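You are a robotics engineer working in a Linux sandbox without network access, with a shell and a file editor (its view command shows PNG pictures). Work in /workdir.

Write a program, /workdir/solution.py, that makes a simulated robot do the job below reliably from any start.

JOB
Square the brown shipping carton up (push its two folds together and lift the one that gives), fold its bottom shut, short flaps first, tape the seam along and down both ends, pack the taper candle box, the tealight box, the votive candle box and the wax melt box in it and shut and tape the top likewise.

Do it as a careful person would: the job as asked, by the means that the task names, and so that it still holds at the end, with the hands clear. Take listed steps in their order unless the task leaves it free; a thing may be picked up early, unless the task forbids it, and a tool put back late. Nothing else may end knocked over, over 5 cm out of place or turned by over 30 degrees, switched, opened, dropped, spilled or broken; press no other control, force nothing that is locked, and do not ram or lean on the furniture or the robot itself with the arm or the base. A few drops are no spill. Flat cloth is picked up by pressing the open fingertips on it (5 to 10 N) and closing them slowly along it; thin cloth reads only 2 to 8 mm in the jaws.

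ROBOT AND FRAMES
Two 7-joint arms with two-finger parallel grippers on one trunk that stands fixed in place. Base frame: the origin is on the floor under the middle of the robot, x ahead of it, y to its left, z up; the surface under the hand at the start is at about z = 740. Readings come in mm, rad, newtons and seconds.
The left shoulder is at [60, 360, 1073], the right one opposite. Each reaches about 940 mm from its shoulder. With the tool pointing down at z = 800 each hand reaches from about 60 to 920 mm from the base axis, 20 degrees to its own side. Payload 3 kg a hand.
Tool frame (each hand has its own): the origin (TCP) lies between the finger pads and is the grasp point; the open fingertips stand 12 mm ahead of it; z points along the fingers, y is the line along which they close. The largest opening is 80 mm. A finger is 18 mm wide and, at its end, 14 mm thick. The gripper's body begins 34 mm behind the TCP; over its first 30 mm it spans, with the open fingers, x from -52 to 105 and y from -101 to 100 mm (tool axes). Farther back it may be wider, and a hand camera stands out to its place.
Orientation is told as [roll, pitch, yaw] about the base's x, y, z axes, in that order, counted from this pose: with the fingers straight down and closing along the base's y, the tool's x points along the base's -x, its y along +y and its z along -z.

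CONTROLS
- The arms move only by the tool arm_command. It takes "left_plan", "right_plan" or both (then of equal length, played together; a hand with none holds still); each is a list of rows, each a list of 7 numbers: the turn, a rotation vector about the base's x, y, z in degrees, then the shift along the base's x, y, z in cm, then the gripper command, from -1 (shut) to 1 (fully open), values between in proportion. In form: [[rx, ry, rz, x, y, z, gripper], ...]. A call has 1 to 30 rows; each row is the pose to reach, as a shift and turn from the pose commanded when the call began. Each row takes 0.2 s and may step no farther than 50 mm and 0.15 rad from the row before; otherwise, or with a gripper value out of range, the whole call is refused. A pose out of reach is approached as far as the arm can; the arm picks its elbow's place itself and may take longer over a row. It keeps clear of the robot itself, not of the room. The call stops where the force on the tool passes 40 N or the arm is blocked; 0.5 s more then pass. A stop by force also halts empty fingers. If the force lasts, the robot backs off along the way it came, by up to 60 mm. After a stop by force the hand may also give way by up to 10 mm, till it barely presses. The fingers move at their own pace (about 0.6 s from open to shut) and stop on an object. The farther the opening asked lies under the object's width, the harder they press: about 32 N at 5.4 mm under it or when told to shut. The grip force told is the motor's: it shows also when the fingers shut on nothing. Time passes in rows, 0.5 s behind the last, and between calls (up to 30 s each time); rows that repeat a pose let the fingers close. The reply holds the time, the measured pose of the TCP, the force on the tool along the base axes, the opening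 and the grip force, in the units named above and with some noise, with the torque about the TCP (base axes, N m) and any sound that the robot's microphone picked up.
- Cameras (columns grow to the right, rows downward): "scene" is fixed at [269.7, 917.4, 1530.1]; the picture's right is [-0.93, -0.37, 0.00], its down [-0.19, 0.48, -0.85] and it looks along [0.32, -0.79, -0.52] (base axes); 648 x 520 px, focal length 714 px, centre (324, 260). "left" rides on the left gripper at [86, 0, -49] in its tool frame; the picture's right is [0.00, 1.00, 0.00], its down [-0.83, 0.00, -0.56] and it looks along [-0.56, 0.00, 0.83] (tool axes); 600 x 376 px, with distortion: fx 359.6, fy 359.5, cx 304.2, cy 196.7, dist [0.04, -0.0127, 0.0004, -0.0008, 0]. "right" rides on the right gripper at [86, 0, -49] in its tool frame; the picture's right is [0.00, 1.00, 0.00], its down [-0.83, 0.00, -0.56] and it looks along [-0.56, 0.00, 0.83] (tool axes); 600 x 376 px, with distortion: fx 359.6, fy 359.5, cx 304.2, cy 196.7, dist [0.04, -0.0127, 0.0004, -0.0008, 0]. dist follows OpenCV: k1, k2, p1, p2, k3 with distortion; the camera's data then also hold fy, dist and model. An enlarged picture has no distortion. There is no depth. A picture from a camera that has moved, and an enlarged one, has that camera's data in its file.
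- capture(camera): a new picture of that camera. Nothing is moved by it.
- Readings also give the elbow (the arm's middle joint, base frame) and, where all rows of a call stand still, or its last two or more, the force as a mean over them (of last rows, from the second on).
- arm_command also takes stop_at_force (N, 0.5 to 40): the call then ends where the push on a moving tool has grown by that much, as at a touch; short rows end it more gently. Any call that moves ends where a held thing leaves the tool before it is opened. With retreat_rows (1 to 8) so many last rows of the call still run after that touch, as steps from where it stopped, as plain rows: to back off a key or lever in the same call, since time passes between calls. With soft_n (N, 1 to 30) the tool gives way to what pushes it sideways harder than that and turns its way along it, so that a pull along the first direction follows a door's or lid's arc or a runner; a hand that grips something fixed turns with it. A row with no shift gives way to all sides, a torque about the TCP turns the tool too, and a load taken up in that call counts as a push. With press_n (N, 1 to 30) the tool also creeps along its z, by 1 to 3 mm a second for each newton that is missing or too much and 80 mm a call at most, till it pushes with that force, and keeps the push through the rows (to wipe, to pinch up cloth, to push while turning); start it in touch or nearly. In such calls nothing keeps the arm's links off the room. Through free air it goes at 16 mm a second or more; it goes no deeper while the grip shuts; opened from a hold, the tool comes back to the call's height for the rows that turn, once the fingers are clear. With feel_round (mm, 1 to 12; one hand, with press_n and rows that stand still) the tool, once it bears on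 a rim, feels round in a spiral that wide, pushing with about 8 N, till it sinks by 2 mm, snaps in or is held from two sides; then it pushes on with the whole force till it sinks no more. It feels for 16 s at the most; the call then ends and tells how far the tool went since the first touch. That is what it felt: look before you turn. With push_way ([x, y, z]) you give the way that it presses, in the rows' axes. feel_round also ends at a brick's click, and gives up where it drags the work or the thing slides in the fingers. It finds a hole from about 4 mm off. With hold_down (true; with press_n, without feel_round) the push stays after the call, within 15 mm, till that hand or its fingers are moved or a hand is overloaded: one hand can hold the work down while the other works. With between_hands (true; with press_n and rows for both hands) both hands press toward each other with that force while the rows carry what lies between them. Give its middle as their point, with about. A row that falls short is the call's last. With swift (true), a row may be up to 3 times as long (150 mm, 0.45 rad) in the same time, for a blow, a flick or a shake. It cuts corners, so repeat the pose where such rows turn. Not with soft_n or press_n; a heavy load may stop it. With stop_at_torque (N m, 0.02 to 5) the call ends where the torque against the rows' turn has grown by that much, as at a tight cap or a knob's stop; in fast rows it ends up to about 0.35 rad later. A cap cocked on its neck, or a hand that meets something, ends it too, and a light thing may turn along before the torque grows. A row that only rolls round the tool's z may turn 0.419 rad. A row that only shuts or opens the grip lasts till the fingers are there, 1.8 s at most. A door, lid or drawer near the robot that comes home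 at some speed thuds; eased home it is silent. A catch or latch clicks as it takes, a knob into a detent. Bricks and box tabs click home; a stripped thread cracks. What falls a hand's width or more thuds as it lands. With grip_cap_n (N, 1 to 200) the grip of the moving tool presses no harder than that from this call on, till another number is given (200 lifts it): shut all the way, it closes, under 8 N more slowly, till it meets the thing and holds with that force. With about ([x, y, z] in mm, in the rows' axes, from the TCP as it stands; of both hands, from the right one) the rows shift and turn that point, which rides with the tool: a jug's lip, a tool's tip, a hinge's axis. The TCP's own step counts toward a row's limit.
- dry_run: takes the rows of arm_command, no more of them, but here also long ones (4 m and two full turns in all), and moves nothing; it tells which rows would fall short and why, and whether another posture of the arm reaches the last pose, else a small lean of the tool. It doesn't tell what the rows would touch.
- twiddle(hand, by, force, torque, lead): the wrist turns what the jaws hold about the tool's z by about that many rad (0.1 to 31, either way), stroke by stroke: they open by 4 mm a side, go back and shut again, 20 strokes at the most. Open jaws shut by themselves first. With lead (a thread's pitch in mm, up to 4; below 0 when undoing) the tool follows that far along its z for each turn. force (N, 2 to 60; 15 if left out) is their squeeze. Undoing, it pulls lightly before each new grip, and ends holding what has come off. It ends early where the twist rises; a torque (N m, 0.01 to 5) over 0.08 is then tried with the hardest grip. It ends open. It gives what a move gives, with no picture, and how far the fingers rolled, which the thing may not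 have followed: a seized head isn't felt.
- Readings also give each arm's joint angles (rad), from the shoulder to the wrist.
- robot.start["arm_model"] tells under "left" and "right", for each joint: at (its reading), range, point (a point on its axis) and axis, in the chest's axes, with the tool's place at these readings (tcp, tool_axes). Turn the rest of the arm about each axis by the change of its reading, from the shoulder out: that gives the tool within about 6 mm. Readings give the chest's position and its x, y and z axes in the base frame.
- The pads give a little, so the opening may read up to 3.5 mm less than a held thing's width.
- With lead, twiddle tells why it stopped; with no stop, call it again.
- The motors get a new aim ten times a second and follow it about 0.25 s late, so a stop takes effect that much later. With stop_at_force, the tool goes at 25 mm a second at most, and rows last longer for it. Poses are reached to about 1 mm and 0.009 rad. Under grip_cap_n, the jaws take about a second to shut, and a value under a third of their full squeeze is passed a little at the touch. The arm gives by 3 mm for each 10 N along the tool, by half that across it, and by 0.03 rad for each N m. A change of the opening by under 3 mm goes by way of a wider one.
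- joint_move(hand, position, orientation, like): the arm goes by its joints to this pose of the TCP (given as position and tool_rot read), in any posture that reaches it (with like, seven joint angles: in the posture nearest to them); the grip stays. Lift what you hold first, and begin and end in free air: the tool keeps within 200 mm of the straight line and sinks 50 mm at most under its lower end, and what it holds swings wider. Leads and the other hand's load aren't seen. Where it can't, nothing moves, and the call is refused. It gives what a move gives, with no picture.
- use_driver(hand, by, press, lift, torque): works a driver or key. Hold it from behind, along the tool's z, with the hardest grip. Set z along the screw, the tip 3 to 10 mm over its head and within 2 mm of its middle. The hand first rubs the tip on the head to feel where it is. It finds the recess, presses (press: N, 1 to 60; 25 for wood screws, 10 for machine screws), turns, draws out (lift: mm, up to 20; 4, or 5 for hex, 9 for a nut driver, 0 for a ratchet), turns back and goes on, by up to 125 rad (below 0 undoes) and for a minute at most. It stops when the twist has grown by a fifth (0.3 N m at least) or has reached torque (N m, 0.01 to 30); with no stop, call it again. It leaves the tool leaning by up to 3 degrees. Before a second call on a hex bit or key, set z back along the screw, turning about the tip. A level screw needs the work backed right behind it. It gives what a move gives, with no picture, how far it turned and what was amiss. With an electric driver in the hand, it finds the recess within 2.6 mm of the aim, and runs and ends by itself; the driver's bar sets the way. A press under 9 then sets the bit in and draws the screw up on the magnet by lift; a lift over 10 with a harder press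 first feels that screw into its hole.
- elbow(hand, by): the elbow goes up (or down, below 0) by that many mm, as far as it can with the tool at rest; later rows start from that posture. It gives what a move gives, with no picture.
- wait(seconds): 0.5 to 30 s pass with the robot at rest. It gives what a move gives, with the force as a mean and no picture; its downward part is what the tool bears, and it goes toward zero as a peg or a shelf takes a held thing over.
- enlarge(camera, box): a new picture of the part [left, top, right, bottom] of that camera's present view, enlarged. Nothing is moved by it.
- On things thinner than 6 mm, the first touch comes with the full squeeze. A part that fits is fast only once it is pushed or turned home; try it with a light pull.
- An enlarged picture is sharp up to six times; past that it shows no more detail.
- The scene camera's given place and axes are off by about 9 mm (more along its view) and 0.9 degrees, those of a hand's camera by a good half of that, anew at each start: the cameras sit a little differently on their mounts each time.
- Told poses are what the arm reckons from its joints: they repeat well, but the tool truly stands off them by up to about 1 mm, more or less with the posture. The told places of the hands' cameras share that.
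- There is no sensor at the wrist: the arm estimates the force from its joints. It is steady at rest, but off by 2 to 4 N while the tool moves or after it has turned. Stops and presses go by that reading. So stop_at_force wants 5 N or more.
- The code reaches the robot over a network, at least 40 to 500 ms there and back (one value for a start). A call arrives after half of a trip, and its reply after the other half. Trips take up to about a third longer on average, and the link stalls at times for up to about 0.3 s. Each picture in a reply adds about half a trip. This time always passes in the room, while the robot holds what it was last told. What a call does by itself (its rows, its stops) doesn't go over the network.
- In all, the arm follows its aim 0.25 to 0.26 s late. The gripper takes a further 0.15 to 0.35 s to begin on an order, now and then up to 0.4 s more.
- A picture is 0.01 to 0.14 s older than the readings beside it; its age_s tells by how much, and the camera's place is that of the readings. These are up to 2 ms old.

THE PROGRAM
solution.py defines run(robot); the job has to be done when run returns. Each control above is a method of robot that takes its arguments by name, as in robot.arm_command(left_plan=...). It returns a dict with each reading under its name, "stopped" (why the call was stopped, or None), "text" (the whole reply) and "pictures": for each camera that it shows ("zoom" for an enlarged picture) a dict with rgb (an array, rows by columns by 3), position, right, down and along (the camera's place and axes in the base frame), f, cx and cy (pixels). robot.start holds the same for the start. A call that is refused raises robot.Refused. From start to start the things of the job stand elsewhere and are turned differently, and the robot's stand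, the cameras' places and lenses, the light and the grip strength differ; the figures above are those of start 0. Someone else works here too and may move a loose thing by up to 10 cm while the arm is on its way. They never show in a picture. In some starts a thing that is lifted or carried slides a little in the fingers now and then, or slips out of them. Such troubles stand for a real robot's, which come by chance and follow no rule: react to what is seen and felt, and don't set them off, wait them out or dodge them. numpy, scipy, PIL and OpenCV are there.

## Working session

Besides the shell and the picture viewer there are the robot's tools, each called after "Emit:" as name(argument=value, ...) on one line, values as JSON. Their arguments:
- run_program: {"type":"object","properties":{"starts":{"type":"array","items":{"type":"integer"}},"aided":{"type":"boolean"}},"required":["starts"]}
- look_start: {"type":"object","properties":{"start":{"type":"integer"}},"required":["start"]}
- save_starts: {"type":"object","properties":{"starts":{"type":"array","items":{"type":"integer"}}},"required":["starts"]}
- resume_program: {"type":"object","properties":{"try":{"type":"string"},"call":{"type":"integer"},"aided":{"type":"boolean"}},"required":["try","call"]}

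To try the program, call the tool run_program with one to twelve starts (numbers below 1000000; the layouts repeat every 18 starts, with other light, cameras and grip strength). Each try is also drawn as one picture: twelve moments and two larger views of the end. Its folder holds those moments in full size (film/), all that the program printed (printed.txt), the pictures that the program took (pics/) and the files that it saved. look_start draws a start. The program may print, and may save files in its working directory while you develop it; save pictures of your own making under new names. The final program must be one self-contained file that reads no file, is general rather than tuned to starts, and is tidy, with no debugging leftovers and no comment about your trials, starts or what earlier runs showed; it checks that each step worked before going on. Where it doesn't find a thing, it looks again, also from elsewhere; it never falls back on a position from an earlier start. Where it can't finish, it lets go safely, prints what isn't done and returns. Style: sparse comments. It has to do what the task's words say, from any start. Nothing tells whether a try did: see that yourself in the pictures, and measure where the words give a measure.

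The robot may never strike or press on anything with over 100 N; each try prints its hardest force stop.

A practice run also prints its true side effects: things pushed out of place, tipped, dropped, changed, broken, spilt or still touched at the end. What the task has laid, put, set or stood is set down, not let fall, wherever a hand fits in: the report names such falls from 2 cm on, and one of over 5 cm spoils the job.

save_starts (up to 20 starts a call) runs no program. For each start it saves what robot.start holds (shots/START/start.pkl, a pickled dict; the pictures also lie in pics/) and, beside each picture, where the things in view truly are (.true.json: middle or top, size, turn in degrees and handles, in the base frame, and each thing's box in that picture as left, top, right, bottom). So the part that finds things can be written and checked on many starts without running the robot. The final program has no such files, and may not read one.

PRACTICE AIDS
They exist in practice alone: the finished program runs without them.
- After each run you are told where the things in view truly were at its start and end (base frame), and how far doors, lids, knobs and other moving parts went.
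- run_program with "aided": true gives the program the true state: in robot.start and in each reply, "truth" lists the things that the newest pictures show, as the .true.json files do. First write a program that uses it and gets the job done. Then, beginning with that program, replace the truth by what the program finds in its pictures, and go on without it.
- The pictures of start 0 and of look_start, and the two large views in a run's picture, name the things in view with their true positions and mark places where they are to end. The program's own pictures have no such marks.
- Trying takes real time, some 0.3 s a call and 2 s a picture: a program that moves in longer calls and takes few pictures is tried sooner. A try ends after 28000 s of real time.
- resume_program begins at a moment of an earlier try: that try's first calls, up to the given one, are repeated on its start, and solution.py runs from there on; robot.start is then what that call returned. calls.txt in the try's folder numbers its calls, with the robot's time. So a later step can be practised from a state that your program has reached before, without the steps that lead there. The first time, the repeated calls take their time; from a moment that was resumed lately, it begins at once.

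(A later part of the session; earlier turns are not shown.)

```bash
cd /workdir && sed -n 1,400p src/d_job.py
```

```text
class Job:
    """Each step looks first, does what is still missing and raises Failed if that did not work."""

    # Box: place along the seam, turn of the hand from the seam, grips off the box's middle, the box it lies on.
    PACKING = {'taper candle box': (30, 47, [6], None), 'tealight box': (30, 47, [0, -22, 22], 'taper candle box'),
               'votive candle box': (-33, 133, [32], None), 'wax melt box': (-33, 133, [28], 'votive candle box')}

    def __init__(self, robot):
        self.arms = Arms(robot)
        self.eyes = Eyes(robot, self.arms)
        self.gun_home = self.gun_hold = self.gun_as_taken = None
        self.box_in_hand, self.jumbled = None, False

    def plan(self):
        part = functools.partial
        return [('finding the things', self.eyes.survey),
                ('bringing the boxes within reach', self.gather),
                ('squaring the carton', self.square),
                ('standing it bottom up', self.stand_up),
                ('folding and taping the bottom', part(self.shut, UPENDED)),
                ('putting the tape gun down', self.put_gun_back),
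                ('turning the carton over', self.turn_over),
                *[(f'packing the {name}', part(self.pack, name)) for name in BOXES],
                ('folding and taping the top', part(self.shut, UPRIGHT)),
                ('putting the tape gun back', self.put_gun_back),
                ('taking the hands away', part(self.arms.park, L, R))]

    def let_go(self):
        """Puts down what is held and takes the hands out of the work."""
        arms = self.arms
        for h in (R, L):
            if (self.gun_hold if h == L else self.box_in_hand) is None and arms.squeeze(h) > 5:
                if arms.width(h) > 15:
                    arms.move({h: (at_height(arms.aim[h][0], TABLE + 30), arms.aim[h][1])}, 5, stop_at_force=6)
                arms.jaws({h: arms.width(h) + 15})
        arms.withdraw()
        if self.box_in_hand:
            self.put_back()
        if self.gun_hold:
            arms.park(R)
            self.return_gun()
        arms.park(L, R)

    # Where things go

    def outline(self, name, by=0):
        place = self.eyes.places[name] + by
        if name == GUN:
            return [rectangle(place, place[2], (-57, 120), (-73, 56)), rectangle(place, place[2], (-192, -57), (-45, -12))]
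        return [footprint(place, self.eyes.sizes[name])]

    def outlines(self, but=None):
        return [shape for name in self.eyes.places if name != but for shape in self.outline(name)]

    def turning_spot(self):
        """Where the lying carton can be turned round."""
        rims = np.concatenate([np.linspace(r, np.roll(r, 1, 0), 12).reshape(-1, 2) for r in self.outlines()])

        def cost(p):
            room = np.linalg.norm(rims - p[:2], axis=1).min()
            return 10 * max(0, 200 - room) + 3 * max(0, 225 - room) + abs(p[0] - 520) + 0.5 * abs(p[1] - 110)
        return min((vec(x, y, TABLE) for x in self.eyes.edge + np.arange(85, 290, 10) for y in range(-60, 300, 10)), key=cost)

    def working_spot(self):
        """Where and how the carton stands so that both arms can work on it and the boxes can be picked up."""
        others = self.outlines()
        hands = [rectangle(place, place[2], (-55, 55), (-105, 105)) for name, place in self.eyes.places.items() if name != GUN]

        def seam(p):
            return azimuth(p - SHOULDER[L]) + 58 - 4 * ramp(p[0], 500, 540)

        def cost(p):
            outline = rectangle(p, seam(p), (-125, 125), (-90, 90))
            reach = np.linalg.norm((p - SHOULDER[L])[:2])
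            holder = p + heading(seam(p)) * 90 + Z * 220, leaning(heading(seam(p) - 45), 30, X)
            return (10 * max(0, 45 - least_gap(outline, others)) + 3 * max(0, 15 - least_gap(outline, hands))
                    + abs(reach - 545) + 0.3 * abs(p[1] - 40) + 3 * max(0, stretch(R, holder)))
        spot = min((vec(x, y, TABLE) for x in self.eyes.edge + np.arange(100, 300, 10) for y in range(-40, 260, 10)), key=cost)
        return spot, seam(spot)

    # Squaring

    def square(self):
        arms = self.arms
        centre, u, skew, _ = self.eyes.see_carton()
        if skew > 55:
            return
        w = np.cross(Z, u)
        stopper, lifter = (L, R) if u[1] < 0 else (R, L)
        others = self.outlines()

        def room(offset):
            fingers = ((288, 325), (offset - 12, offset + 12)), ((-170, -120), (offset - 42, offset + 42))
            return min(10, *[least_gap(rectangle(centre, azimuth(u), *f), others) for f in fingers]) - abs(offset) / 20
        centre = centre + w * max(range(-20, 21, 5), key=room)
        floor = {L: 0., R: 0.}

        def stop(s, z, tilt):
            return tip_at(centre + u * s + Z * (z + floor[stopper]), leaning(-u, tilt, -u), x=9)

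        def hook(s, z, tilt):
            Q = leaning(u, tilt, -w * np.sign(w[0]))
            return tip_at(centre + u * s + Z * (z + floor[lifter]), Q, y=40 * np.sign(Q[:, 1] @ u))

        def folds(a, closer):
            """The hands at the two folds with the carton open by a degrees."""
            give = max(0, 27 - 66 * cos(a) / sin(a))
            return {stopper: stop(-139 + closer - give, 0.8, 5 + 17.5 * ramp(a, 25, 55)),
                    lifter: hook(122 - closer + 170 * cos(a) + 3 * ramp(a, 40, 90), 3.9 + 170 * sin(a), 6 - 5 * ramp(a, 60, 90))}

        start = max(2, skew)
        arms.opening.update({stopper: 40, lifter: 80})
        beside = {stopper: stop(-150, 2.5, 0), lifter: hook(300, 4, 6) if start < 6 else folds(start, -8)[lifter]}
        arms.travel({h: shifted(pose, Z * 50) for h, pose in beside.items()}, TABLE + 220)
        self.eyes.confirm(L, R)
        arms.go(beside, 15)
        for h in (L, R) if start < 6 else (stopper,):
            gone = arms.press({h: -Z}, 5, 9, 'the table')
            floor[h] = 4 - gone
            arms.shift({h: Z * gone})
        arms.go(folds(start, -7), 5)
        rest = arms.at_rest()
        arms.go(folds(start, 0), 2)
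        closer = arms.press({stopper: u, lifter: -u}, 7 if start < 6 else 3, 7, 'the folds', rest)
        for first, last in itertools.pairwise([start] + [a for a in (12, 20, 28, 90) if a > start]):
            poses = [folds(a, closer) for a in steps([first, last], 2)]
            arms.go({h: [pose[h] for pose in poses] for h in (L, R)})
            if last < 30 and not 1.5 < (arms.force(lifter) - rest[lifter]) @ u < 25:
                raise Failed('the fold did not give')
        arms.press({lifter: -Z}, 14, 10, 'the raised fold', rest)
        arms.go({stopper: [stop(-190, 15, 22), stop(-215, 70, 20), stop(-330, 130, 20), stop(-350, 260, 10)]}, 25)

        # Card springs back, so the creases are bent well past square.
        top = arms.aim[lifter]
        for arc in ([(90, 0), (105, 0), (130, 2)], [(130, 2), (90, 2), (75, 7), (65, 20)]):
            arms.go({lifter: [shifted(top, 170 * (u * cos(a) + Z * (sin(a) - 1)) + Z * up) for a, up in steps(arc, (2.5, 9))]})
            arms.wait(6)
        arms.shift({lifter: Z * 60 + u * 5}, 15)
        self.eyes.carton[3] = 68
        if self.eyes.see_carton()[2] < 55:
            raise Failed('the carton did not stay open')

    def turn_lying(self):
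        """Turns the open carton between both hands until its bottom faces the left arm."""
        arms = self.arms
        for attempt in range(3):
            centre, u, skew, _ = self.eyes.see_carton()
            turn = wrap(180 - azimuth(u))
            spot = self.turning_spot()
            if abs(turn) < 15 and np.linalg.norm(spot - centre) < 60:
                return
            top = centre + u * 170 * cos(skew) + Z * (170 * sin(skew) - 3)
            left = np.sign((rot(Z, turn / 2) @ u)[1])
            out = {L: u * left, R: -u * left}
            beside = {h: (top + out[h] * (158 if out[h] @ u < 0 else 151), frame(-Z, out[h])) for h in out}
            arms.opening.update({L: 80, R: 80})
            arms.travel({h: shifted(beside[h], Z * 60) for h in out}, TABLE + 260)
            self.eyes.confirm(L, R)
            arms.go(beside, 20)
            rest = arms.at_rest()
            arms.shift({h: -15 * out[h] for h in out}, 5)
            arms.press({h: -out[h] for h in out}, 4, 14, 'the carton', rest)
            held = dict(arms.aim)
            ways = [(centre + (spot - centre) * ramp(t, 0, 0.35), rot(Z, turn * ramp(t, 0.15, 1))) for t in np.linspace(0, 1, 40)]
            self.eyes.carton[:3] = *spot[:2], 180
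            arms.go({h: [(p + T @ (held[h][0] - centre), T @ held[h][1]) for p, T in ways] for h in out}, 15)
            arms.shift({h: rot(Z, turn) @ out[h] * 20 for h in out}, 8)
        raise Failed('the carton could not be turned')

    def stand_up(self):
        """Takes the carton by an upper flap and stands it bottom up on the working spot."""
        arms = self.arms
        if self.eyes.stands(UPENDED, None):
            return
        self.turn_lying()
        centre, u, skew, _ = self.eyes.see_carton()
        w = np.cross(Z, u)
        grip, Q = centre + u * (170 * cos(skew) - 30) + Z * (170 * sin(skew) + 5) - w * 118, frame(w, u)
        arms.opening[L] = 40
        arms.park(R)
        arms.travel({L: (grip - w * 70, Q)}, TABLE + 260)
        self.eyes.confirm(L)
        arms.go({L: (grip, Q)}, 5, stop_at_force=12)
        arms.grip(L, 0.6, 9, 'the flap')
        pivot = centre + w * 136.5
        arms.go({L: [(pivot + rot(-u, 90 * t) @ (grip - pivot) - w * 200 * t + Z * 12 * ramp(t, 0, 0.3), rot(-u, 90 * t) @ Q)
                     for t in np.linspace(0, 1, 30)]})
        spot, seam = self.working_spot()
        p, Q = arms.aim[L]
        turn = rot(Z, wrap(seam + 5 - azimuth(-u)))
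        self.eyes.expect(UPENDED, spot, seam + 5)
        arms.go({L: (at_height(spot + turn @ w * 84, p[2]), turn @ Q)}, 12, 3)
        arms.shift({L: -Z * 12}, 3)
        arms.jaws({L: 30})
        arms.shift({L: Z * 50}, 15)
        if not self.eyes.stands(UPENDED, None):
            raise Failed('the carton does not stand')

    # Folding

    def shut(self, rim):
        for _ in range(9):
            right, far, left, near = self.eyes.see_carton()[3]
            if min(left, right) > 64 and self.taped(rim):
                return
            if max(left, right) < 15 and min(far, near) < 50:
                self.fold_short_flaps(rim)
            elif max(far, near) < 50:
                raise Failed('a long flap is in before the short ones')
            elif left < 33:
                self.fold_long_flap(L, rim)
            elif right < 33:
                self.fold_long_flap(R, rim)
            else:
                self.tape(rim)
        raise Failed('the flaps did not stay shut')

    def fold_short_flaps(self, rim):
        """Both hands bend the short flaps in at once, so that their pushes cancel and square the carton."""
        arms = self.arms
        centre, s, skew, _ = self.eyes.see_carton()
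        normal = rot(Z, skew - 90) @ s
        deepest = {L: 120, R: 120} if rim == UPENDED else {L: 108, R: 102}

        def pose(h, bend, reach):
            side = SIDE[h]
            bend = min(bend, deepest[h])
            inward = -side * unit(normal + (s - normal) * ramp(bend, 0, 80))
            Q = frame(-Z, side * rot(Z, 70) @ s)
            point = (centre + side * s * LONG / 2 + Z * (rim - 4.5) + reach * (Z * cos(bend) + inward * sin(bend))
                     + 2 * (Z * sin(bend) - inward * cos(bend)))
            return tip_at(point, Q, y=54 * np.sign(Q[:, 1] @ inward))

        arms.opening.update({L: 80, R: 80})
        arms.travel({h: pose(h, -14, 130) for h in (L, R)}, TABLE + rim + 150)
        self.eyes.confirm(L, R)
        arms.go({h: pose(h, -24, 64) for h in (L, R)}, 15)
        arc = steps([(-24, 64), (0, 60), (90, 59), (105, 60), (120, 64), (90, 59), (60, 66), (30, 120)], (5, 8))
        arms.go({h: [pose(h, *a) for a in arc] for h in (L, R)})

    def fold_long_flap(self, h, rim):
        """A fingertip takes the flap down by its edge. The other hand keeps the short flaps down till it covers them."""
        arms = self.arms
        centre, s, _, bends = self.eyes.see_carton()
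        k = np.cross(Z, s)
        start, edge, inward = bends[2 if h == L else 0] - 1, FLAP - 3, -SIDE[h] * k

        def holder(along, up, roll):
            Q = rot(-k, roll) @ leaning(-k, 28, k)
            return tip_at(centre + s * along + k * 4 + Z * (rim + up), Q, x=-9, y=-54 * np.sign(Q[:, 1] @ s))

        def folder(bend, reach):
            point = (centre - inward * SHORT / 2 + s * (132 if h == L else 0) + Z * rim
                     + reach * (Z * cos(bend) + inward * sin(bend)) + 2 * (Z * sin(bend) - inward * cos(bend)))
            return tip_at(point, leaning(-inward, 20, -inward))

        def fold(*arc):
            arms.go({h: [folder(*a) for a in steps(arc, (3, 4))]})

        first = h == L and start < 25
        arms.opening.update({L: 80, R: 80})
        arms.travel({h: folder(start, 125), **({R: holder(-72, 120, 15)} if first else {})}, TABLE + rim + 150)
        self.eyes.confirm(L, R)
        if first:
            arms.go({R: holder(-72, 55, 15)}, 15)
            way = (-72, 55, 15), (-66, 22, 15), (-47, 20, 15), (-48, 0, 13), (-54, -6.5, 0)
            arms.go({R: [holder(*a) for a in steps(way, (4, 4, 2))]})
        fold((start, 100), (start, edge), (48, edge))
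        if first:
            arms.go({R: [shifted(arms.aim[R], Z * 36 - k * 8), shifted(arms.aim[R], Z * 105 - k * 35)]}, 12)
            arms.shift({R: Z * 20 - k * 120})
        fold((48, edge), (89, edge), (89, edge), (89, edge), (70, edge + 1), (55, edge + 5), (45, 115))

    # Taping

    def gun_pose(self, hub, turn):
        p, Q = self.gun_hold or (GUN_GRIP, GUN_TOOL)
        return hub + turn @ p, turn @ Q

    def gun_lying(self, place, up=0.):
        return self.gun_pose(at_height(place, TABLE + GUN_MIDDLE + up), rot(Z, place[2]))

    def gun_upright(self, roller, s, lean, pry=0.):
        """The gun nose down, leaning toward s; pry turns the hand further, to press the roller on a wall."""
        k = np.cross(Z, s)
        turn = rot(k, lean) @ np.column_stack([-Z, -s, k])
        p, Q = self.gun_pose(roller - turn @ GUN_ROLLER, turn)
        return p, rot(k, pry) @ Q

    def gun_swing(self):
        """The lowest way on which the gun turns from lying over its place to upright beyond the carton."""
        eyes, blocks = self.eyes, self.blocks(GUN)
        s = heading(eyes.carton[2])
        lying = self.gun_lying(self.gun_home, 30)
        turned = lying[0], rot(Z, azimuth(s) - 120 - self.gun_home[2]) @ lying[1]
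        upright = self.gun_upright(at_height(eyes.carton, TABLE + eyes.rim + 60) + s * 185, s, 30)
        balls, radii = (np.array([0 * Z, GUN_ROLLER, GUN_BUTT]) - GUN_GRIP) @ GUN_TOOL, vec(70, 55, 50)

        def raised(pose):
            points = pose[0] + balls @ pose[1].T
            room = np.min([points[:, 2] - TABLE] + [clearance(points, *b) for b in blocks], 0)
            return pose if (room > radii).all() else raised(shifted(pose, Z * 5))

        way = [raised(self.arms.drawn_in(L, blend(a, b, t))) for a, b, count in ((lying, turned, 5), (turned, upright, 28))
               for t in np.linspace(0, 1, count)]
        heights = np.maximum.accumulate([p[2] for p, _ in way[1:] + way[-1:]])
        return [(at_height(p, z), Q) for (p, Q), z in zip(way, heights)]

    def check_gun(self):
        """Measures how far the gun has slid and swung in the fingers."""
        x, y, _, z, pitch, _ = self.eyes.held_gun() - self.gun_as_taken
        hub = rot(Y, -pitch) @ (vec(x, y, z) - GUN_GRIP)
        grip = vec(-np.sqrt(hub[0] ** 2 + hub[1] ** 2 - GUN_GRIP[1] ** 2), GUN_GRIP[1], -hub[2])
        self.gun_hold = grip, rot(Y, -pitch) @ GUN_TOOL
        return np.linalg.norm(grip - GUN_GRIP) + abs(pitch)

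    def gun_in_reach(self, place):
        return self.hand_fits(L, self.gun_lying(place), 40, self.blocks(GUN), beyond=12)

    def take_gun(self):
        arms, eyes = self.arms, self.eyes
        before, place = eyes.places.get(GUN), eyes.find(GUN, L, 1040)
        pushed_off = before is not None and np.linalg.norm((place - before)[:2]) > 15 and not self.gun_in_reach(place)
        if self.gun_home is None:
            self.gun_home = before if pushed_off else place
        if pushed_off:
            raise OutOfReach('the tape gun was pushed out of reach')
        arms.relax(L, twist=0.1)
        arms.opening[L] = 40
        arms.travel({L: self.gun_lying(place, 70)}, 1000)
        eyes.confirm(L, name=GUN)
        arms.go({L: self.gun_lying(place)}, 10)
        arms.grip(L, 16, 28, 'the tape gun')
        self.gun_as_taken = self.eyes.held_gun()
        if np.abs(self.gun_as_taken).max() > 7:
            raise Failed('the tape gun sits badly in the hand')
        self.gun_hold = GUN_GRIP, GUN_TOOL
        arms.shift({L: Z * 30}, 6)
        self.check_gun()

    def return_gun(self):
        arms = self.arms
        if arms.width(L) > 10:
            (p, Q), way = arms.aim[L], self.gun_swing()
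            way = way[np.argmin([np.linalg.norm(turn_between(Q, pose[1])) for pose in way])::-1]
            height = max(p[2], way[0][0][2] + np.linalg.norm((way[0][0] - p)[:2]) / 4)
            arms.go({L: [(at_height(p, height), Q), *way, self.gun_lying(self.gun_home, 30)]}, 25, 6)
            try:
                self.check_gun()
                arms.go({L: self.gun_lying(self.gun_home, 1)}, 5)
                self.eyes.places[GUN], self.gun_home = self.gun_home, None
            except Failed:
                arms.move({L: self.gun_lying(self.gun_home, 1)}, 5, stop_at_force=6)
        self.gun_hold = None
        arms.jaws({L: max(40, arms.width(L) + 18)})
        arms.shift({L: Z * 40 - arms.aim[L][1][:, 2] * 33}, 12)

    def put_gun_back(self):
        if self.gun_home is not None:
            self.fetch_gun()
            self.take_gun()
            self.return_gun()

    def tape(self, rim):
        """One strip: up the near wall, along the seam, down the far wall, while the right hand holds the flaps."""
        arms = self.arms
        if self.gun_home is not None:
            self.fetch_gun()
        centre, s, _, bends = self.eyes.see_carton()
        k = np.cross(Z, s)
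        gap_middle = FLAP * (sin(bends[0]) - sin(bends[2])) / 2
        here = -160, 90, 0, 0

        def holder(along, across, up, side, tilt):
            toward = rot(Z, side) @ s
            return tip_at(centre + s * along + k * across + Z * (rim + up), leaning(toward, tilt, toward), x=9)

        def roller(along, up, lean, pry):
            return self.gun_upright(centre + s * along - k * 2 + Z * (rim + up), s, lean, pry)

        def roll(*way, pace=4):
            nonlocal here
            arms.go({L: [roller(*a) for a in steps([here, *way], (pace, pace, 3, 3))]})
            here = way[-1]

        arms.park(R)
        self.take_gun()
        arms.go({L: self.gun_swing() + [roller(170, 85, 30, 0), roller(*here)]}, 25, 6)
        if self.check_gun() > 16:
            raise Failed('the tape gun slid in the hand')
        arms.opening[R] = 80
        roll((-165, 20, 0, 0), pace=15)
        arms.travel({R: holder(80, gap_middle, 110, -8, 10)}, TABLE + rim + 120)
        self.eyes.confirm(R)
        roll((-160, -44, 0, 0), pace=15)
        arms.go({R: holder(80, gap_middle, 32, -8, 10)}, 5, stop_at_force=20)
        arms.opening[R] = 56
        way = (80, gap_middle, 32, -8, 10), (80, 0, 5, -60, 30), (80, 0, -6, -60, 30)
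```

```bash
cd /workdir && sed -n 400,780p src/d_job.py
```

```text
        way = (80, gap_middle, 32, -8, 10), (80, 0, 5, -60, 30), (80, 0, -6, -60, 30)
        arms.go({R: [holder(*a) for a in steps(way, 3)]})

        self.check_gun()
        roll((-136, -47, 0, 0), (-133, -47, 0, -11), (-133, -8, 0, -11), (-138, -8, 0, 0), pace=2.5)
        roll((-138, 10, 0, 0), (-124, 26, 0, 0), (-112, 24, 0, 0))
        self.check_gun()
        roll((-112, 10, 0, 0), (-90, 10, 0, 0), pace=3)
        arms.go({R: [holder(80, -10, 20, -60, 30), holder(90, -150, 35, -60, 30), holder(-20, -220, 40, -90, 25)]})
        roll((112, 9, 40, 0), pace=3)
        arms.go({R: holder(-55, -50, 20, -90, 25)})
        arms.go({R: holder(-55, -50, -5.5, -90, 25)}, 5)
        self.check_gun()
        roll((122, 12, 48, 0), (138, 12, 50, 0), (147, 2, 50, 0), (140, -10, 50, 0))
        roll((133, -10, 50, 13), (133, -47, 50, 13), (138, -47, 50, 0), pace=2.5)
        roll((160, -45, 45, 0), (185, 60, 30, 0), pace=8)
        arms.shift({R: Z * 40}, 10)
        arms.park(R)
        self.return_gun()

    def taped(self, rim):
        """Looks whether tape lies along the whole seam and down both end walls."""
        centre, s, _, _ = self.eyes.see_carton()
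        k = np.cross(Z, s)
        covered = [self.eyes.tape_on_top(self.eyes.carton, rim)]
        self.arms.park(R)
        for side, turn in ((-1, -30), (1, -140)):
            end = centre + side * s * (LONG + BOARD) / 2 + Z * rim
            views = self.eyes.look_at({L: (end - Z * 30, azimuth(s) + turn, 40, 230)}, TABLE + rim + 100)
            covered.append(self.eyes.tape_cover(views, end - np.outer(np.arange(10, 42, 3), Z), k) > 0.85)
        return all(covered)

    # A gun that has slipped out or was pushed away

    def fetch_gun(self):
        """Makes the gun lie right side up, near its place or on a spare one."""
        spare = vec(max(530, self.eyes.edge + 120), 460, -100)
        for _ in range(6):
            gun = self.eyes.fallen_gun()
            off = min(np.linalg.norm([*(gun[:2] - p[:2]), 2 * wrap(gun[2] - p[2])]) for p in (self.gun_home, spare))
            if gun_axes(gun)[2, 2] > 0.99 and off < 120 and self.gun_in_reach(gun):
                return
            grips = self.gun_grips(gun)
            if not grips:
                self.slide_gun(gun)
            else:
                (self.tip_gun if on_edge(gun) else self.hang_gun)(gun, grips[0], spare)
        raise Failed('the tape gun could not be laid right')

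    def gun_grips(self, gun):
        """The grips that fit: across the roll if the gun stands on edge, else on the butt."""
        axes, rims = gun_axes(gun), FALLEN_GUN.points(gun, slice(None))
        along = unit(np.cross(min(axes.T[1:], key=lambda axis: abs(axis[2])), Z))
        grips = []
        for lean, camera in itertools.product((0, 25, -25, 45, -45), (1, -1)):
            Q = leaning(along, lean, along * camera)
            p = gun_point(gun) - 32 * Q[:, 2] if on_edge(gun) else gun_point(gun, GUN_BUTT)
            under_hand = (np.abs((rims - p) @ Q - (26, 0, -128)) < (88, 108, 100)).all(1)
            if not under_hand.any() and self.hand_fits(L, (p, Q), 80 if on_edge(gun) else 56, self.blocks(GUN)):
                grips.append((p, Q))
        return grips

    def seize_gun(self, grip, opening):
        arms = self.arms
        arms.opening[L] = opening
        arms.travel({L: shifted(grip, -grip[1][:, 2] * 60)}, 1060)
        arms.go({L: grip}, 5, stop_at_force=12)
        arms.grip(L, 16, opening - 15, 'the tape gun')

    def carton_between(self, a, b, margin):
        """The carton's height if it is in the way from a to b."""
        carton = self.blocks(GUN)[-1]
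        return carton[2][2] * (clearance(np.linspace(at_height(a, TABLE), at_height(b, TABLE), 20), *carton).min() < margin)

    def tip_gun(self, gun, grip, place):
        """Carries a gun that stands on edge to a place and tips it onto its right side."""
        arms, hub = self.arms, at_height(gun, TABLE)
        turn = rot(Z, place[2] - gun[2])
        fall = -unit(at_height(turn @ gun_axes(gun)[:, 2], 0))
        pivot = at_height(place, TABLE + 2) - fall * 54
        tips = [rot(np.cross(Z, fall), a) for a in range(0, 43, 3)]
        arc = [(pivot + tip @ (turn @ (grip[0] - hub) - fall * GUN_MIDDLE), tip @ turn @ grip[1]) for tip in tips]
        self.seize_gun(grip, 80)
        arms.travel({L: arc[0]}, grip[0][2] + 60 + self.carton_between(hub, pivot, 200), 15, 4)
        arms.go({L: arc})
        arms.jaws({L: 80})
        arms.shift({L: -arc[-1][1][:, 2] * 90}, 6)

    def hang_gun(self, gun, grip, place):
        """Hung by its butt in a light grip, the gun swings, and can be laid down on either side."""
        arms, nose = self.arms, heading(place[2])
        length = GUN_ROLLER[0] + 12.5 - GUN_BUTT[0]
        butt = at_height(place, TABLE + 1) + rot(Z, place[2]) @ GUN_BUTT
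        Q = leaning(-nose, 25, -nose if grip[1][:, 1] @ gun_axes(gun)[:, 1] > 0 else nose)
        arc = [(butt + nose * (length * (1 - cos(a)) + a) + Z * (length * sin(a) + GUN_MIDDLE * cos(a)), Q) for a in range(90, -1, -3)]
        self.seize_gun(grip, 56)
        arms.jaws({L: arms.width(L) - 3})
        arms.travel({L: arc[0]}, TABLE + length + max(55, 15 + self.carton_between(gun, arc[0][0], 70)), 15, 4)
        arms.go({L: arc}, 12)
        arms.jaws({L: 56})
        arms.shift({L: Z * 70}, 15)

    def slide_gun(self, gun):
        """Draws the gun by its roll to where it can be gripped."""
        blocks = self.blocks(GUN)

        def good(by):
            return all(self.gun_grips(gun + np.r_[by + off, 0, 0, 0]) for off in (0 * X, 15 * X, -15 * Y))

        for touch in self.touches(L, gun_point(gun) + Z * (54 if on_edge(gun) else GUN_MIDDLE)):
            way = shortest_way(self.slide_room(L, GUN, touch, blocks), good, 25)
            if way:
                return self.draw(L, GUN, touch, way)
        raise OutOfReach('the tape gun is out of reach')

    # Turning over

    def turn_over(self):
        """Takes the carton between both hands by its long walls and rolls it onto its taped bottom."""
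        arms = self.arms
        if self.eyes.stands(UPRIGHT, UPENDED):
            return
        centre, s, _, _ = self.eyes.see_carton()
        k = np.cross(Z, s)

        def pose(h, out, up, roll, tilt):
            side = SIDE[h] * k
            Q = rot(k, roll) @ rot(s, SIDE[h] * tilt) @ frame(-side, -Z)
            return tip_at(centre + side * (out + 9 * abs(sin(tilt))) + Z * up, Q)

        def both(*way, sizes=(10, 10, 6, 3)):
            arms.go({h: [pose(h, *a) for a in steps(way, sizes)] for h in (L, R)})

        wall = (SHORT + BOARD) / 2
        arms.opening.update({L: 80, R: 80})
        arms.travel({h: pose(h, wall + 40, 290, 0, 60) for h in (L, R)}, 1030)
        arms.raise_elbows(L, play=0)
        self.eyes.confirm(L, R)
        both((wall + 40, 290, 0, 60), (wall + 25, 200, 0, 28), sizes=(20, 20, 6, 5))
        arms.raise_elbows(R, play=60)
        both((wall + 25, 200, 0, 28), (wall + 20, 118, 0, 28), sizes=20)
        rest = arms.at_rest()
        both((wall + 20, 118, 0, 28), (wall, 118, 0, 28), sizes=5)
        out = wall - arms.press({L: -k, R: k}, 10, 12, 'the carton', rest)
        self.eyes.expect(UPRIGHT, centre, azimuth(s))
        both((out, 118, 0, 28), (out, 240, 0, 0), (out, 240, 180, 0), (out, 120, 180, -20), (out, 84, 180, -20))
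        arms.press({L: -Z, R: -Z}, 3, 24)
        arms.shift({L: k * 25, R: -k * 25}, 5)
        with contextlib.suppress(Failed):
            both((wall + 25, 80, 180, -20), (wall + 70, 200, 180, -35), (wall + 90, 270, 180, -48), sizes=(20, 20, 6, 5))
        arms.travel({h: (centre + SIDE[h] * k * 210 + Z * 350, rot(Z, SIDE[h] * 50) @ DOWN) for h in (L, R)}, TABLE + 350)
        if not self.eyes.stands(UPRIGHT, UPENDED):
            raise Failed('the carton is still bottom up')

    # Packing

    def box_grip(self, name, place, flip, offset):
        lie = place[2] + flip
        return (at_height(place, TABLE + self.eyes.sizes[name][2] - 9) - heading(lie) * offset,
                rot(Z, lie) @ self.packing_tilt(name))

    def packed_top(self, name):
        under = self.PACKING[name][3]
        return (self.packed_top(under) if under else 2 * BOARD) + self.eyes.sizes[name][2]

    def packing_tilt(self, name):
        """For a low box the hand leans a little, or its wrist would meet a flap."""
        return rot(Y, 7 if self.packed_top(name) < 40 else 0) @ DOWN

    def blocks(self, but, ahead=False):
        """What is in the way of a hand now, or will be once the carton stands."""
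        eyes = self.eyes
        blocks = [(place, place[2], eyes.sizes[name]) for name, place in eyes.places.items() if name != but]
        if eyes.rim:
            return blocks + [(eyes.carton, eyes.carton[2], (255, 185, eyes.rim + 4 + FLAP * cos(np.abs(eyes.carton[4:]).min())))]
        if ahead:
            return blocks + [(*self.working_spot(), (275, 215, 196))]
        return blocks + [(eyes.carton[:3] + heading(eyes.carton[2]) * 85, eyes.carton[2], (415, 275, 14))]

    def hand_fits(self, h, pose, opening, blocks, beyond=6):
        """Whether a hand is in reach and clear of the table, the wall and the blocks."""
        if stretch(h, pose) > beyond or self.arms.wrist_room(h, pose) < 15:
            return False
        fingers = [(x, opening / 2 + y, z) for x in (-9, 9) for y, z in ((0, 12), (14, 12), (21, -8), (27, -28))]
        body = [(x, y, z) for x in (-24, 24) for y in (60, 104) for z in (-30, -95)]
        rest = [(-56, 20, -41), (109, 20, -35), (-60, 30, -200), (60, 30, -200), (0, 65, -200)]
        half = np.array(fingers + body + rest)
        points, arm = pose[0] + np.r_[half, half * (1, -1, 1)] @ pose[1].T, forearm(h, pose)
        return 3 <= min(points[:, 2].min() - TABLE + 2, points[:, 1].min() - self.arms.wall,
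                        *[min(clearance(points, *b).min(), clearance(arm, *b).min() - 55) for b in blocks])

    def on_end(self, name):
        return self.eyes.sizes[name][2] == BOXES[name][0]

    def packing_grips(self, name, place, blocks):
        """The grips that fit, the best first."""
        grips = [grip for offset in self.PACKING[name][2]
                 for grip in sorted((self.box_grip(name, place, flip, offset) for flip in (0, 180)),
                                    key=lambda grip: -self.arms.wrist_room(R, grip))]
        return [grip for grip in grips if not self.on_end(name) and self.hand_fits(R, grip, self.eyes.sizes[name][1] + 18, blocks)]

    @staticmethod
    def touches(h, point):
        """Poses with the fingertips on a point, leaning more and more for reach, then aside to get the arm round the carton."""
        back = unit(at_height(SHOULDER[h] - point, 0))
        left = np.cross(back, Z)
        return [tip_at(point, frame(-Z, left)),
                *[tip_at(point, leaning(back, tilt, -back), x=-9 * bool(tilt)) for tilt in (0, 20, 30, 40)],
                *[tip_at(point, leaning(side, 24, side), x=9) for side in (left * SIDE[h], unit(left * SIDE[h] - back))]]

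    def slide_room(self, h, name, touch, blocks, opening=10):
        """A test of whether a thing and the fingertips on it have room after a shift."""
        x = self.eyes.places[name][0]
        others = self.outlines(name) + [footprint(at_height(*blocks[-1][:2]), blocks[-1][2]),
                                        rectangle(Y * self.arms.wall, 0, (0, 2000), (-99, 0))]

        def room(by):
            return min(least_gap(shape, others) for shape in self.outline(name, by))

        least = min(8, room(0) - 2)
        return lambda by: (x + by[0] > min(x, self.eyes.edge + 60) - 1 and room(by) > least
                           and self.hand_fits(h, shifted(touch, by), opening, blocks))

    def slide_way(self, name, touch, off=0, opening=10):
        """Shifts by which a hand in that pose can take a box to a place that it can be packed from."""
        eyes = self.eyes
        place, size, later = eyes.places[name], eyes.sizes[name], self.blocks(name, ahead=True)
        things, free = self.outlines(name), self.slide_room(R, name, touch, self.blocks(name), opening)
        needed = [] if eyes.rim else [rectangle(eyes.carton, eyes.carton[2], (-240, 360), (-45, 45)),
                                      rectangle(vec(eyes.edge, 110), 0, (-99, 320), (-230, 230))]

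        def good(by):
            shape = footprint(place + by, size)
            return (least_gap(shape, things) > 20 and least_gap(shape, needed) > 0
                    and all(self.packing_grips(name, place + by + 6 * heading(a), later) for a in range(0, 360, 90)))

        if not self.on_end(name):
            return shortest_way(free, good)
        # Drawn outward from near an edge of its top, a box that stands on end lies down.
        by = heading(place[2]) * np.sign(off) * (size[0] + size[2]) / 2
        return [0 * by, by] if abs(off) > 0.25 and free(0 * by) and free(by) else []

    def moving_plan(self, name):
        """A way to carry a box or, failing that, to draw it to where it can be packed from; None if there is none."""
        place, size = self.eyes.places[name], self.eyes.sizes[name]
        for grip in self.packing_grips(name, place, self.blocks(name)):
            way = self.slide_way(name, grip, opening=size[1] + 18)
            if way:
                return functools.partial(self.carry, name, grip, way)
        for touch, off in itertools.product(self.touches(R, at_height(place, TABLE + size[2])), (0, -0.2, 0.2, -0.33, 0.33)):
            touch = shifted(touch, heading(place[2]) * off * size[0])
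            way = self.slide_way(name, touch, off)
            if way:
                return functools.partial(self.draw, R, name, touch, way)
        return None

    def carry(self, name, grip, way):
        self.pick_up(name, grip)
        self.arms.go({R: [shifted(grip, by + Z * 15) for by in way]}, 15)
        self.set_down(shifted(grip, way[-1]), np.inf)
        self.eyes.places[name] = self.eyes.places[name] + way[-1]
        self.arms.shift({R: Z * 60})

    def draw(self, h, name, touch, way):
        """Presses the fingertips on a thing and draws it over the table."""
        arms = self.arms
        arms.opening[h] = 10
        arms.travel({h: shifted(touch, Z * 50)}, TABLE + (self.eyes.rim or UPRIGHT) + 127)
        if name in BOXES:
            self.eyes.confirm(h, name=name)
        arms.go({h: shifted(touch, Z * 3)}, 8)
        sunk = arms.press({h: -Z}, 11, 18, f'the {name}') - 3
        arms.go({h: [shifted(touch, by - Z * sunk) for by in way]}, 8)
        self.eyes.places[name] = self.eyes.places[name] + way[-1]
        arms.shift({h: Z * 50}, 15)

    def within_reach(self, name):
        """Finds a box, moves it if need be, and gives the grip for packing it."""
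        for _ in range(4):
            place = self.eyes.find(name, R, TABLE + 240)
            grips = self.packing_grips(name, place, self.blocks(name, ahead=True))
            if grips:
                return grips[0]
            move = self.moving_plan(name)
            if not move:
                raise OutOfReach(f'the {name} is out of reach')
            move()
        raise Failed(f'the {name} could not be brought within reach')

    def gather(self):
        """While the carton is flat, moves the boxes that the arm could not get at later."""
        places = self.eyes.places
        for name in sorted(places.keys() & BOXES, key=lambda name: np.linalg.norm((places[name] - SHOULDER[R])[:2])):
            if not self.packing_grips(name, places[name], self.blocks(name, ahead=True)) and self.moving_plan(name):
                self.arms.park(L)
                with contextlib.suppress(OutOfReach):
                    self.within_reach(name)

    def pick_up(self, name, grip):
        arms, width = self.arms, self.eyes.sizes[name][1]
        arms.opening[R] = width + 18
        arms.travel({R: shifted(grip, Z * 60)}, TABLE + 230)
        self.eyes.confirm(R, name=name)
        arms.go({R: grip}, 5, stop_at_force=12)
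        arms.grip(R, width - 6, width + 6, f'the {name}')
        self.box_in_hand = grip
        self.eyes.handled.add(name)
        arms.shift({R: Z * 15}, 5)

    def check_box(self):
        if self.arms.width(R) < 15:
            self.box_in_hand = None
            raise Failed('the box slipped out')

    def set_down(self, pose, highest):
        """Lowers the box until it bears and lets go; False if it met something too high up."""
        arms = self.arms
        self.check_box()
        arms.move({R: shifted(pose, -Z * 4)}, 5, stop_at_force=7)
        self.check_box()
        if arms.pose(R)[0][2] > highest:
            return False
        arms.jaws({R: arms.width(R) + 10})
        self.box_in_hand = None
        return True

    def put_back(self):
        self.check_box()
        self.arms.travel({R: shifted(self.box_in_hand, Z * 60)}, TABLE + 260)
        self.set_down(self.box_in_hand, np.inf)
        self.arms.shift({R: Z * 60})

    def lower_in(self, name, centre, s, along, yaw):
        """With a box fallen into the carton, the later ones go wherever they bear below the rim."""
        arms = self.arms
        Q = rot(Z, azimuth(s) + yaw) @ self.packing_tilt(name)
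        goal = at_height(centre + s * along + Q[:, 2] * 50, TABLE + (41 if self.jumbled else max(32, self.packed_top(name) - 9)))
        arms.travel({R: (at_height(goal, TABLE + 245), Q)}, TABLE + 260)
        self.eyes.confirm(L)
        done = self.set_down((goal, Q), TABLE + 88 if self.jumbled else goal[2] + 17)
        arms.go({R: (at_height(arms.aim[R][0], TABLE + 245), arms.aim[R][1])}, 20)
        return done

    def pack(self, name):
        arms, eyes = self.arms, self.eyes
        centre, s, _, _ = eyes.see_carton()
        arms.travel({L: eyes.viewpoint(L, centre + Z * 130, -85, 55, 540)}, 1080)
        if name in eyes.handled and eyes.in_carton(name):
            self.jumbled = True
            return
        self.pick_up(name, self.within_reach(name))
        stacks = dict.fromkeys(self.PACKING[box][:2] for box in [name, *(BOXES if self.jumbled else [])])
        if not any(self.lower_in(name, centre, s, *stack) for stack in stacks):
            raise Failed('the box met something on its way down')
        if not eyes.in_carton(name):
            raise Failed(f'the {name} is not in the carton')


def run(robot):
    job = Job(robot)
    plan = job.plan()
    for done, (_, step) in enumerate(plan):
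        for attempt in range(4):
            try:
                step()
                break
            except (Failed, robot.Refused) as trouble:
                print(f'{plan[done][0].capitalize()}: {trouble}.')
                for _ in range(2):
                    with contextlib.suppress(Failed, robot.Refused):
                        job.let_go()
                        break
        else:
            print('Not done: ' + '; '.join(what for what, _ in plan[done:]) + '.')
            return
```

```bash
cd /workdir && head -40 runs/067_start124/dbg.txt; ./lg 067 124 55 75; cat runs/067_start128/dbg.txt | cut -c1-200
```

```text
0 == finding the things t 0
19 survey 390 -534 [ 3.6  5.2 -0.4 -0.4  0.4  0.2] [-1.1  1.7 -4.   0.3  0.3 -0.1] [ 578. -401.  -30.] [853.   5. -33.] [ 853. -287.  -69.] [ 785. -431.  -23.] [820. 238. -80.]
19 == bringing the boxes within reach t 22
24 found tealight box [851.8   4.  -33.4]
24 == draw t 57
36 press 11 9.8
45 found tealight box [801.1 -68.7 -32.4]
45 == squaring the carton t 94
50 C None [597.  77. -95.   2.   0.   0.   0.   0.] 0.82 188
61 press 5 4.9
67 press 5 5.2
69 !! stopped in row 1 (left hand): the force on the tool passed its limit at 40 N (the readings are from after the stop); the commanded pose is now the mea
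69 FAILED Failed('stopped in row 1 (left hand): the force on the tool passed its limit at 40 N (the readings are from after the stop); the commanded pose is now the measured one') ['square:1082']
76 == squaring the carton t 139
85 C None [597.  77. -95.   2.   0.   0.   0.   0.] 0.82 190
97 press 5 5.8
102 press 5 3.9
109 press 7 4.5
119 press 14 7.3
131 C None [596.  67. -95.  74.   0.   0.   0.   0.] 0.78 223
131 == standing it bottom up t 237
144 press 4 6.1
153 C None [477. 103. 180.  88.   0.   0.   0.   0.] 0.83 241
164 grip 3.4 24.1
179 C None [451.  76.  26.  89.   0.   0.   0.   0.] 0.34 -49
179 C 187.0 [479.  31.  28.  86.   1.   1.   0.  -2.] 0.74 192
179 == folding and taping the bottom t 319
179 == fold_short_flaps t 319
195 C 187.0 [479.  31.  24.  88.  -2.  64.  -2.  63.] 0.80 273
195 == fold_long_flap t 351
214 C 187.0 [493.  28.  21.  88.  -2.  88.  43.  84.] 0.78 224
214 == fold_long_flap t 402
226 C 187.0 [490.  36.  21.  89.  44.  85.  40.  85.] 0.74 185
226 == tape t 425
235 found tape gun [820.1 237.9 -79.8]
241 grip 22.1 24.2
243 held_gun [-1.4  0.2  0.  -0.   1.  -0.8]
246 held_gun [-1.5  0.8  0.  -0.2  0.9 -0.9]
250 held_gun [-0.6  0.3  0.   0.6  0.6 -0.5]
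265 held_gun [-0.6  0.4  0.   1.1  0.3 -0.4]
56 l [609 217 755] [0 0 -1.65] [-1.8 -1.5 -1.2] [0.33 0.62 -0.07 2.11 0.09 0.41 -1.46] [300 284 1281] 40.1
56 r [576 -184 761] [0.1 -0 -0.09] [0.4 0.1 0.5] [0.45 0.57 -0.09 2.21 0.43 0.35 0.05] [280 -263 1294] 79.9
58 l [609 217 753] [0 0 -1.65] [-0.6 -1.5 -1.5] [0.33 0.63 -0.07 2.11 0.09 0.4 -1.46] [301 284 1280] 40.1
59 l [609 217 752] [0 0 -1.65] [-0.6 -0.9 0.7] [0.33 0.63 -0.06 2.11 0.09 0.4 -1.46] [301 284 1280] 40.1
62 l [609 218 754] [0 0 -1.65] [-1.1 -2.8 -1.8] [0.33 0.62 -0.06 2.11 0.09 0.41 -1.46] [300 284 1281] 40.1
64 r [576 -184 759] [0.1 -0 -0.09] [0.9 -0.3 -0.1] [0.44 0.58 -0.09 2.21 0.43 0.34 0.05] [281 -263 1293] 79.9
65 r [576 -184 758] [0.1 -0 -0.09] [1 -0.4 0.2] [0.44 0.58 -0.09 2.2 0.43 0.34 0.05] [281 -263 1293] 79.9
68 r [576 -184 760] [0.1 -0 -0.09] [0.7 0.3 0.2] [0.44 0.57 -0.09 2.21 0.43 0.34 0.05] [280 -263 1294] 79.9
69 l [609 216 753] [-0 -0.07 -1.65] [-3.4 -1.5 -1.2] [0.24 0.63 0.01 2.11 0.15 0.4 -1.54] [305 298 1280] 40.1
69 r [576 -182 764] [0.1 -0 -0.09] [1.3 -0.1 -0.2] [0.45 0.56 -0.1 2.21 0.42 0.35 0.06] [278 -263 1296] 79.9
70 l [609 215 753] [-0 -0.07 -1.65] [0 -2.2 -1.2] [0.24 0.63 0.01 2.11 0.15 0.4 -1.54] [305 298 1280] 40.1
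70 r [576 -183 1020] [0.1 -0 -0.09] [-0.2 0.6 -1.3] [0.53 0.03 -0.22 2.18 0.13 0.89 0.32] [147 -330 1386] 79.9
71 l [609 215 1020] [-0 -0.07 -1.65] [-1.5 -1.1 -1.3] [0.23 0.11 0.01 2.07 0.08 0.96 -1.45] [172 333 1379] 40.1
72 l [609 216 1081] [-0 -0.07 -1.65] [-0.5 -1.6 -2.8] [0.23 0.05 0.01 1.99 0.07 1.1 -1.44] [155 337 1385] 40.1
72 r [576 -183 1080] [0.1 -0 -0.09] [1.1 -0.3 -0.2] [0.52 -0.04 -0.22 2.1 0.1 1.03 0.35] [129 -341 1392] 79.9
73 l [569 288 1086] [0 -0.05 -1.14] [-0.4 -1.3 -2] [0.17 -0.12 -0.04 2.18 0.04 1.06 -1.03] [103 356 1397] 40.1
73 r [562 -216 1086] [0.08 0 -0.06] [0 0 -0.3] [0.5 -0.1 -0.24 2.15 0.05 1.07 0.3] [111 -354 1395] 79.9
74 l [530 360 1092] [0 -0.03 -0.64] [-0.2 -0.6 -2.6] [0.06 -0.27 -0.06 2.31 -0 1.07 -0.63] [57 366 1400] 40.1
74 r [548 -249 1092] [0.04 -0 -0.04] [0.7 0.3 0.7] [0.47 -0.17 -0.25 2.2 -0 1.09 0.26] [92 -367 1398] 79.9
75 l [490 432 1099] [0 -0.01 -0.12] [-0.7 -1.4 -1.6] [-0.07 -0.37 -0.09 2.39 -0.04 1.11 -0.26] [23 365 1397] 40.1
75 r [534 -282 1098] [0.01 0 -0] [-0.3 1.1 -0.8] [0.44 -0.23 -0.27 2.25 -0.05 1.12 0.21] [74 -378 1399] 79.9
0 == finding the things t 0
19 survey 342 -582 [-0.7 -2.4  8.2 -0.5 -0.4  0.1] [ 2.   2.5 -5.2 -0.5  0.2  0. ] [ 435. -342.  -67.] [ 583. -303.  -93.] [ 838. -134. -136.] [ 703. -440.  -43.] [769. 187. -80.]
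19 == bringing the boxes within reach t 22
19 == squaring the carton t 22
23 C None [530.  55. -90.   2.   0.   0.   0.   0.] 0.79 170
37 press 5 3.7
42 press 5 3.5
49 press 7 5.2
57 press 14 4.6
70 C None [529.  48. -90.  76.   0.   0.   0.   0.] 0.82 224
70 == standing it bottom up t 129
83 press 4 5.9
93 C None [449. 101. 181.  84.   0.   0.   0.   0.] 0.77 174
104 grip 3.1 41.2
119 C None [513.  -9.  26.  90.   0.   0.   0.   0.] 0.30 -59
119 C 187.0 [483.  32.  27.  83.   2.   1.  -0.   2.] 0.74 172
119 == folding and taping the bottom t 209
119 == fold_short_flaps t 209
135 C 187.0 [483.  32.  24.  88.  -1.  65.  -2.  66.] 0.80 255
135 == fold_long_flap t 240
153 C 187.0 [496.  29.  21.  89.  -0.  88.  42.  84.] 0.77 207
153 == fold_long_flap t 285
165 C 187.0 [493.  33.  21.  90.  44.  86.  38.  86.] 0.72 170
165 == tape t 308
174 found tape gun [770.7 187.1 -80.6]
180 grip 22.1 40.8
182 held_gun [-0.8  1.1  0.  -0.8  0.3 -0.5]
185 held_gun [-0.9  1.1  0.  -1.3  0.3 -0.5]
189 held_gun [-1.9 -0.3  0.  -3.6  3.6 -0.1]
204 held_gun [-0.2 -0.1  0.  -0.4 -0.2 -0.5]
205 !! heard: rip, rip, rip
209 held_gun [ 3.7 -0.1  0.   4.1 -5.1  3.9]
211 !! heard: rip
212 !! heard: rip, rip, rip, rip, rip
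213 !! heard: rip, rip, rip, rip
214 !! heard: rip
218 held_gun [ 1.9  0.1  0.   1.9 -1.7 -0.7]
221 !! heard: rip, rip, rip
222 !! heard: snap
233 held_gun [ 3.6  0.6  0.   2.1 -2.8  4.3]
246 C 187.0 [495.  32.  20.  88.  72.  85.  84.  85.] 0.64 174
246 == taped t 461
258 taped True
258 == putting the tape gun down t 479
258 == turning the carton over t 479
268 C 187.0 [495.  32.  20.  88.  72.  86.  84.  85.] 0.65 178
268 C 102.7 [496.  30.  20.  89.   1.  -1.  -3.  -1.] 0.58 90
280 press 10 3.9
295 press 3 11.6
304 C 187.0 [496.  33.  20.  92.  89.  97.  89.  86.] 0.58 82
304 C 102.7 [496.  33.  20.  92.   1.   0.   0.   0.] 0.73 160
304 == packing the taper candle box t 554
310 found taper candle box [ 434.9 -341.9  -66.9]
316 grip 46.8 40.9
326 set_down [-0.3 -0.7 -4.5]
331 == packing the tealight box t 603
338 C 102.7 [496.  32.  20.  92.  -0.   0.   2.  -0.] 0.73 161
346 found tealight box [ 583.6 -302.8  -93.5]
352 grip 40.9 40.8
360 set_down [0.4 0.2 1. ]
365 == packing the votive candle box t 658
372 C 102.7 [496.  32.  20.  92.   0.   0.  -0.   0.] 0.72 156
376 found votive candle box [ 837.5 -133.8 -135.6]
381 grip 48.7 40.3
389 set_down [-0.8  0.5  0.6]
394 == packing the wax melt box t 709
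401 C 102.7 [496.  31.  20.  92.   0.  -0.  -0.   0.] 0.71 153
406 found wax melt box [ 704.1 -439.7  -43. ]
411 grip 50.6 41.0
420 set_down [-0.2 -0.4  0.4]
425 == folding and taping the top t 766
432 C 102.7 [496.  30.  20.  92.   0.   0.   0.   0.] 0.71 158
432 == fold_short_flaps t 776
449 C 102.7 [496.  31.  20.  92.   0.  59.   0.  57.] 0.76 201
449 == fold_long_flap t 810
468 C 102.7 [499.  32.  20.  92.  -0.  84.  42.  87.] 0.78 190
468 == fold_long_flap t 857
480 C 102.7 [499.  33.  20.  91.  44.  86.  41.  86.] 0.75 163
480 == tape t 881
489 found tape gun [771.9 189.1 -81. ]
495 grip 21.8 40.8
497 held_gun [-0.2  0.5  0.  -0.4  0.2 -0.4]
500 held_gun [ 0.1  0.7  0.  -0.5 -0.1 -0.3]
504 held_gun [-1.8 -0.4  0.  -3.3  3.8 -0.1]
519 held_gun [-1.2 -1.7  0.  -4.2  1.9 -3.5]
520 !! heard: rip, snap, rip, snap, rip, rip, rip
524 held_gun [ 3.  -0.3  0.  -0.  -0.2 -0.5]
525 !! heard: rip, rip
528 !! heard: rip, rip, rip, rip
529 !! heard: rip, rip, rip, rip, rip
530 !! heard: rip
534 held_gun [ 2.4  0.3  0.   0.2 -0.2 -0.7]
536 !! heard: rip, rip, rip, snap, rip
537 !! heard: snap
562 C 102.7 [501.  34.  20.  91.  73.  83.  72.  85.] 0.68 126
562 == taped t 1033
574 taped True
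574 == putting the tape gun back t 1052
585 C 102.7 [501.  34.  20.  91.  73.  83.  71.  85.] 0.68 125
598 fit_fallen_gun [773.  187.4 -80.9 770.   -0.2   0.4] 0.85
598 == hang_gun t 1083
602 grip 21.8 40.1
621 C 102.7 [501.  34.  20.  91.  72.  83.  84.  84.] 0.66 131
634 fit_fallen_gun [530.2 453.8 -99.9 769.8  -0.1   0.5] 0.86
637 found tape gun [530.2 454.6 -98.8]
642 grip 22.1 41.3
644 held_gun [ 0.1 -0.5  0.   0.5 -1.7  3.5]
647 held_gun [ 0.3 -0.2  0.   0.6 -1.5  3.8]
651 held_gun [-0.4  0.5  0.  -0.5 -0.1 -0.6]
654 == taking the hands away t 1200
```

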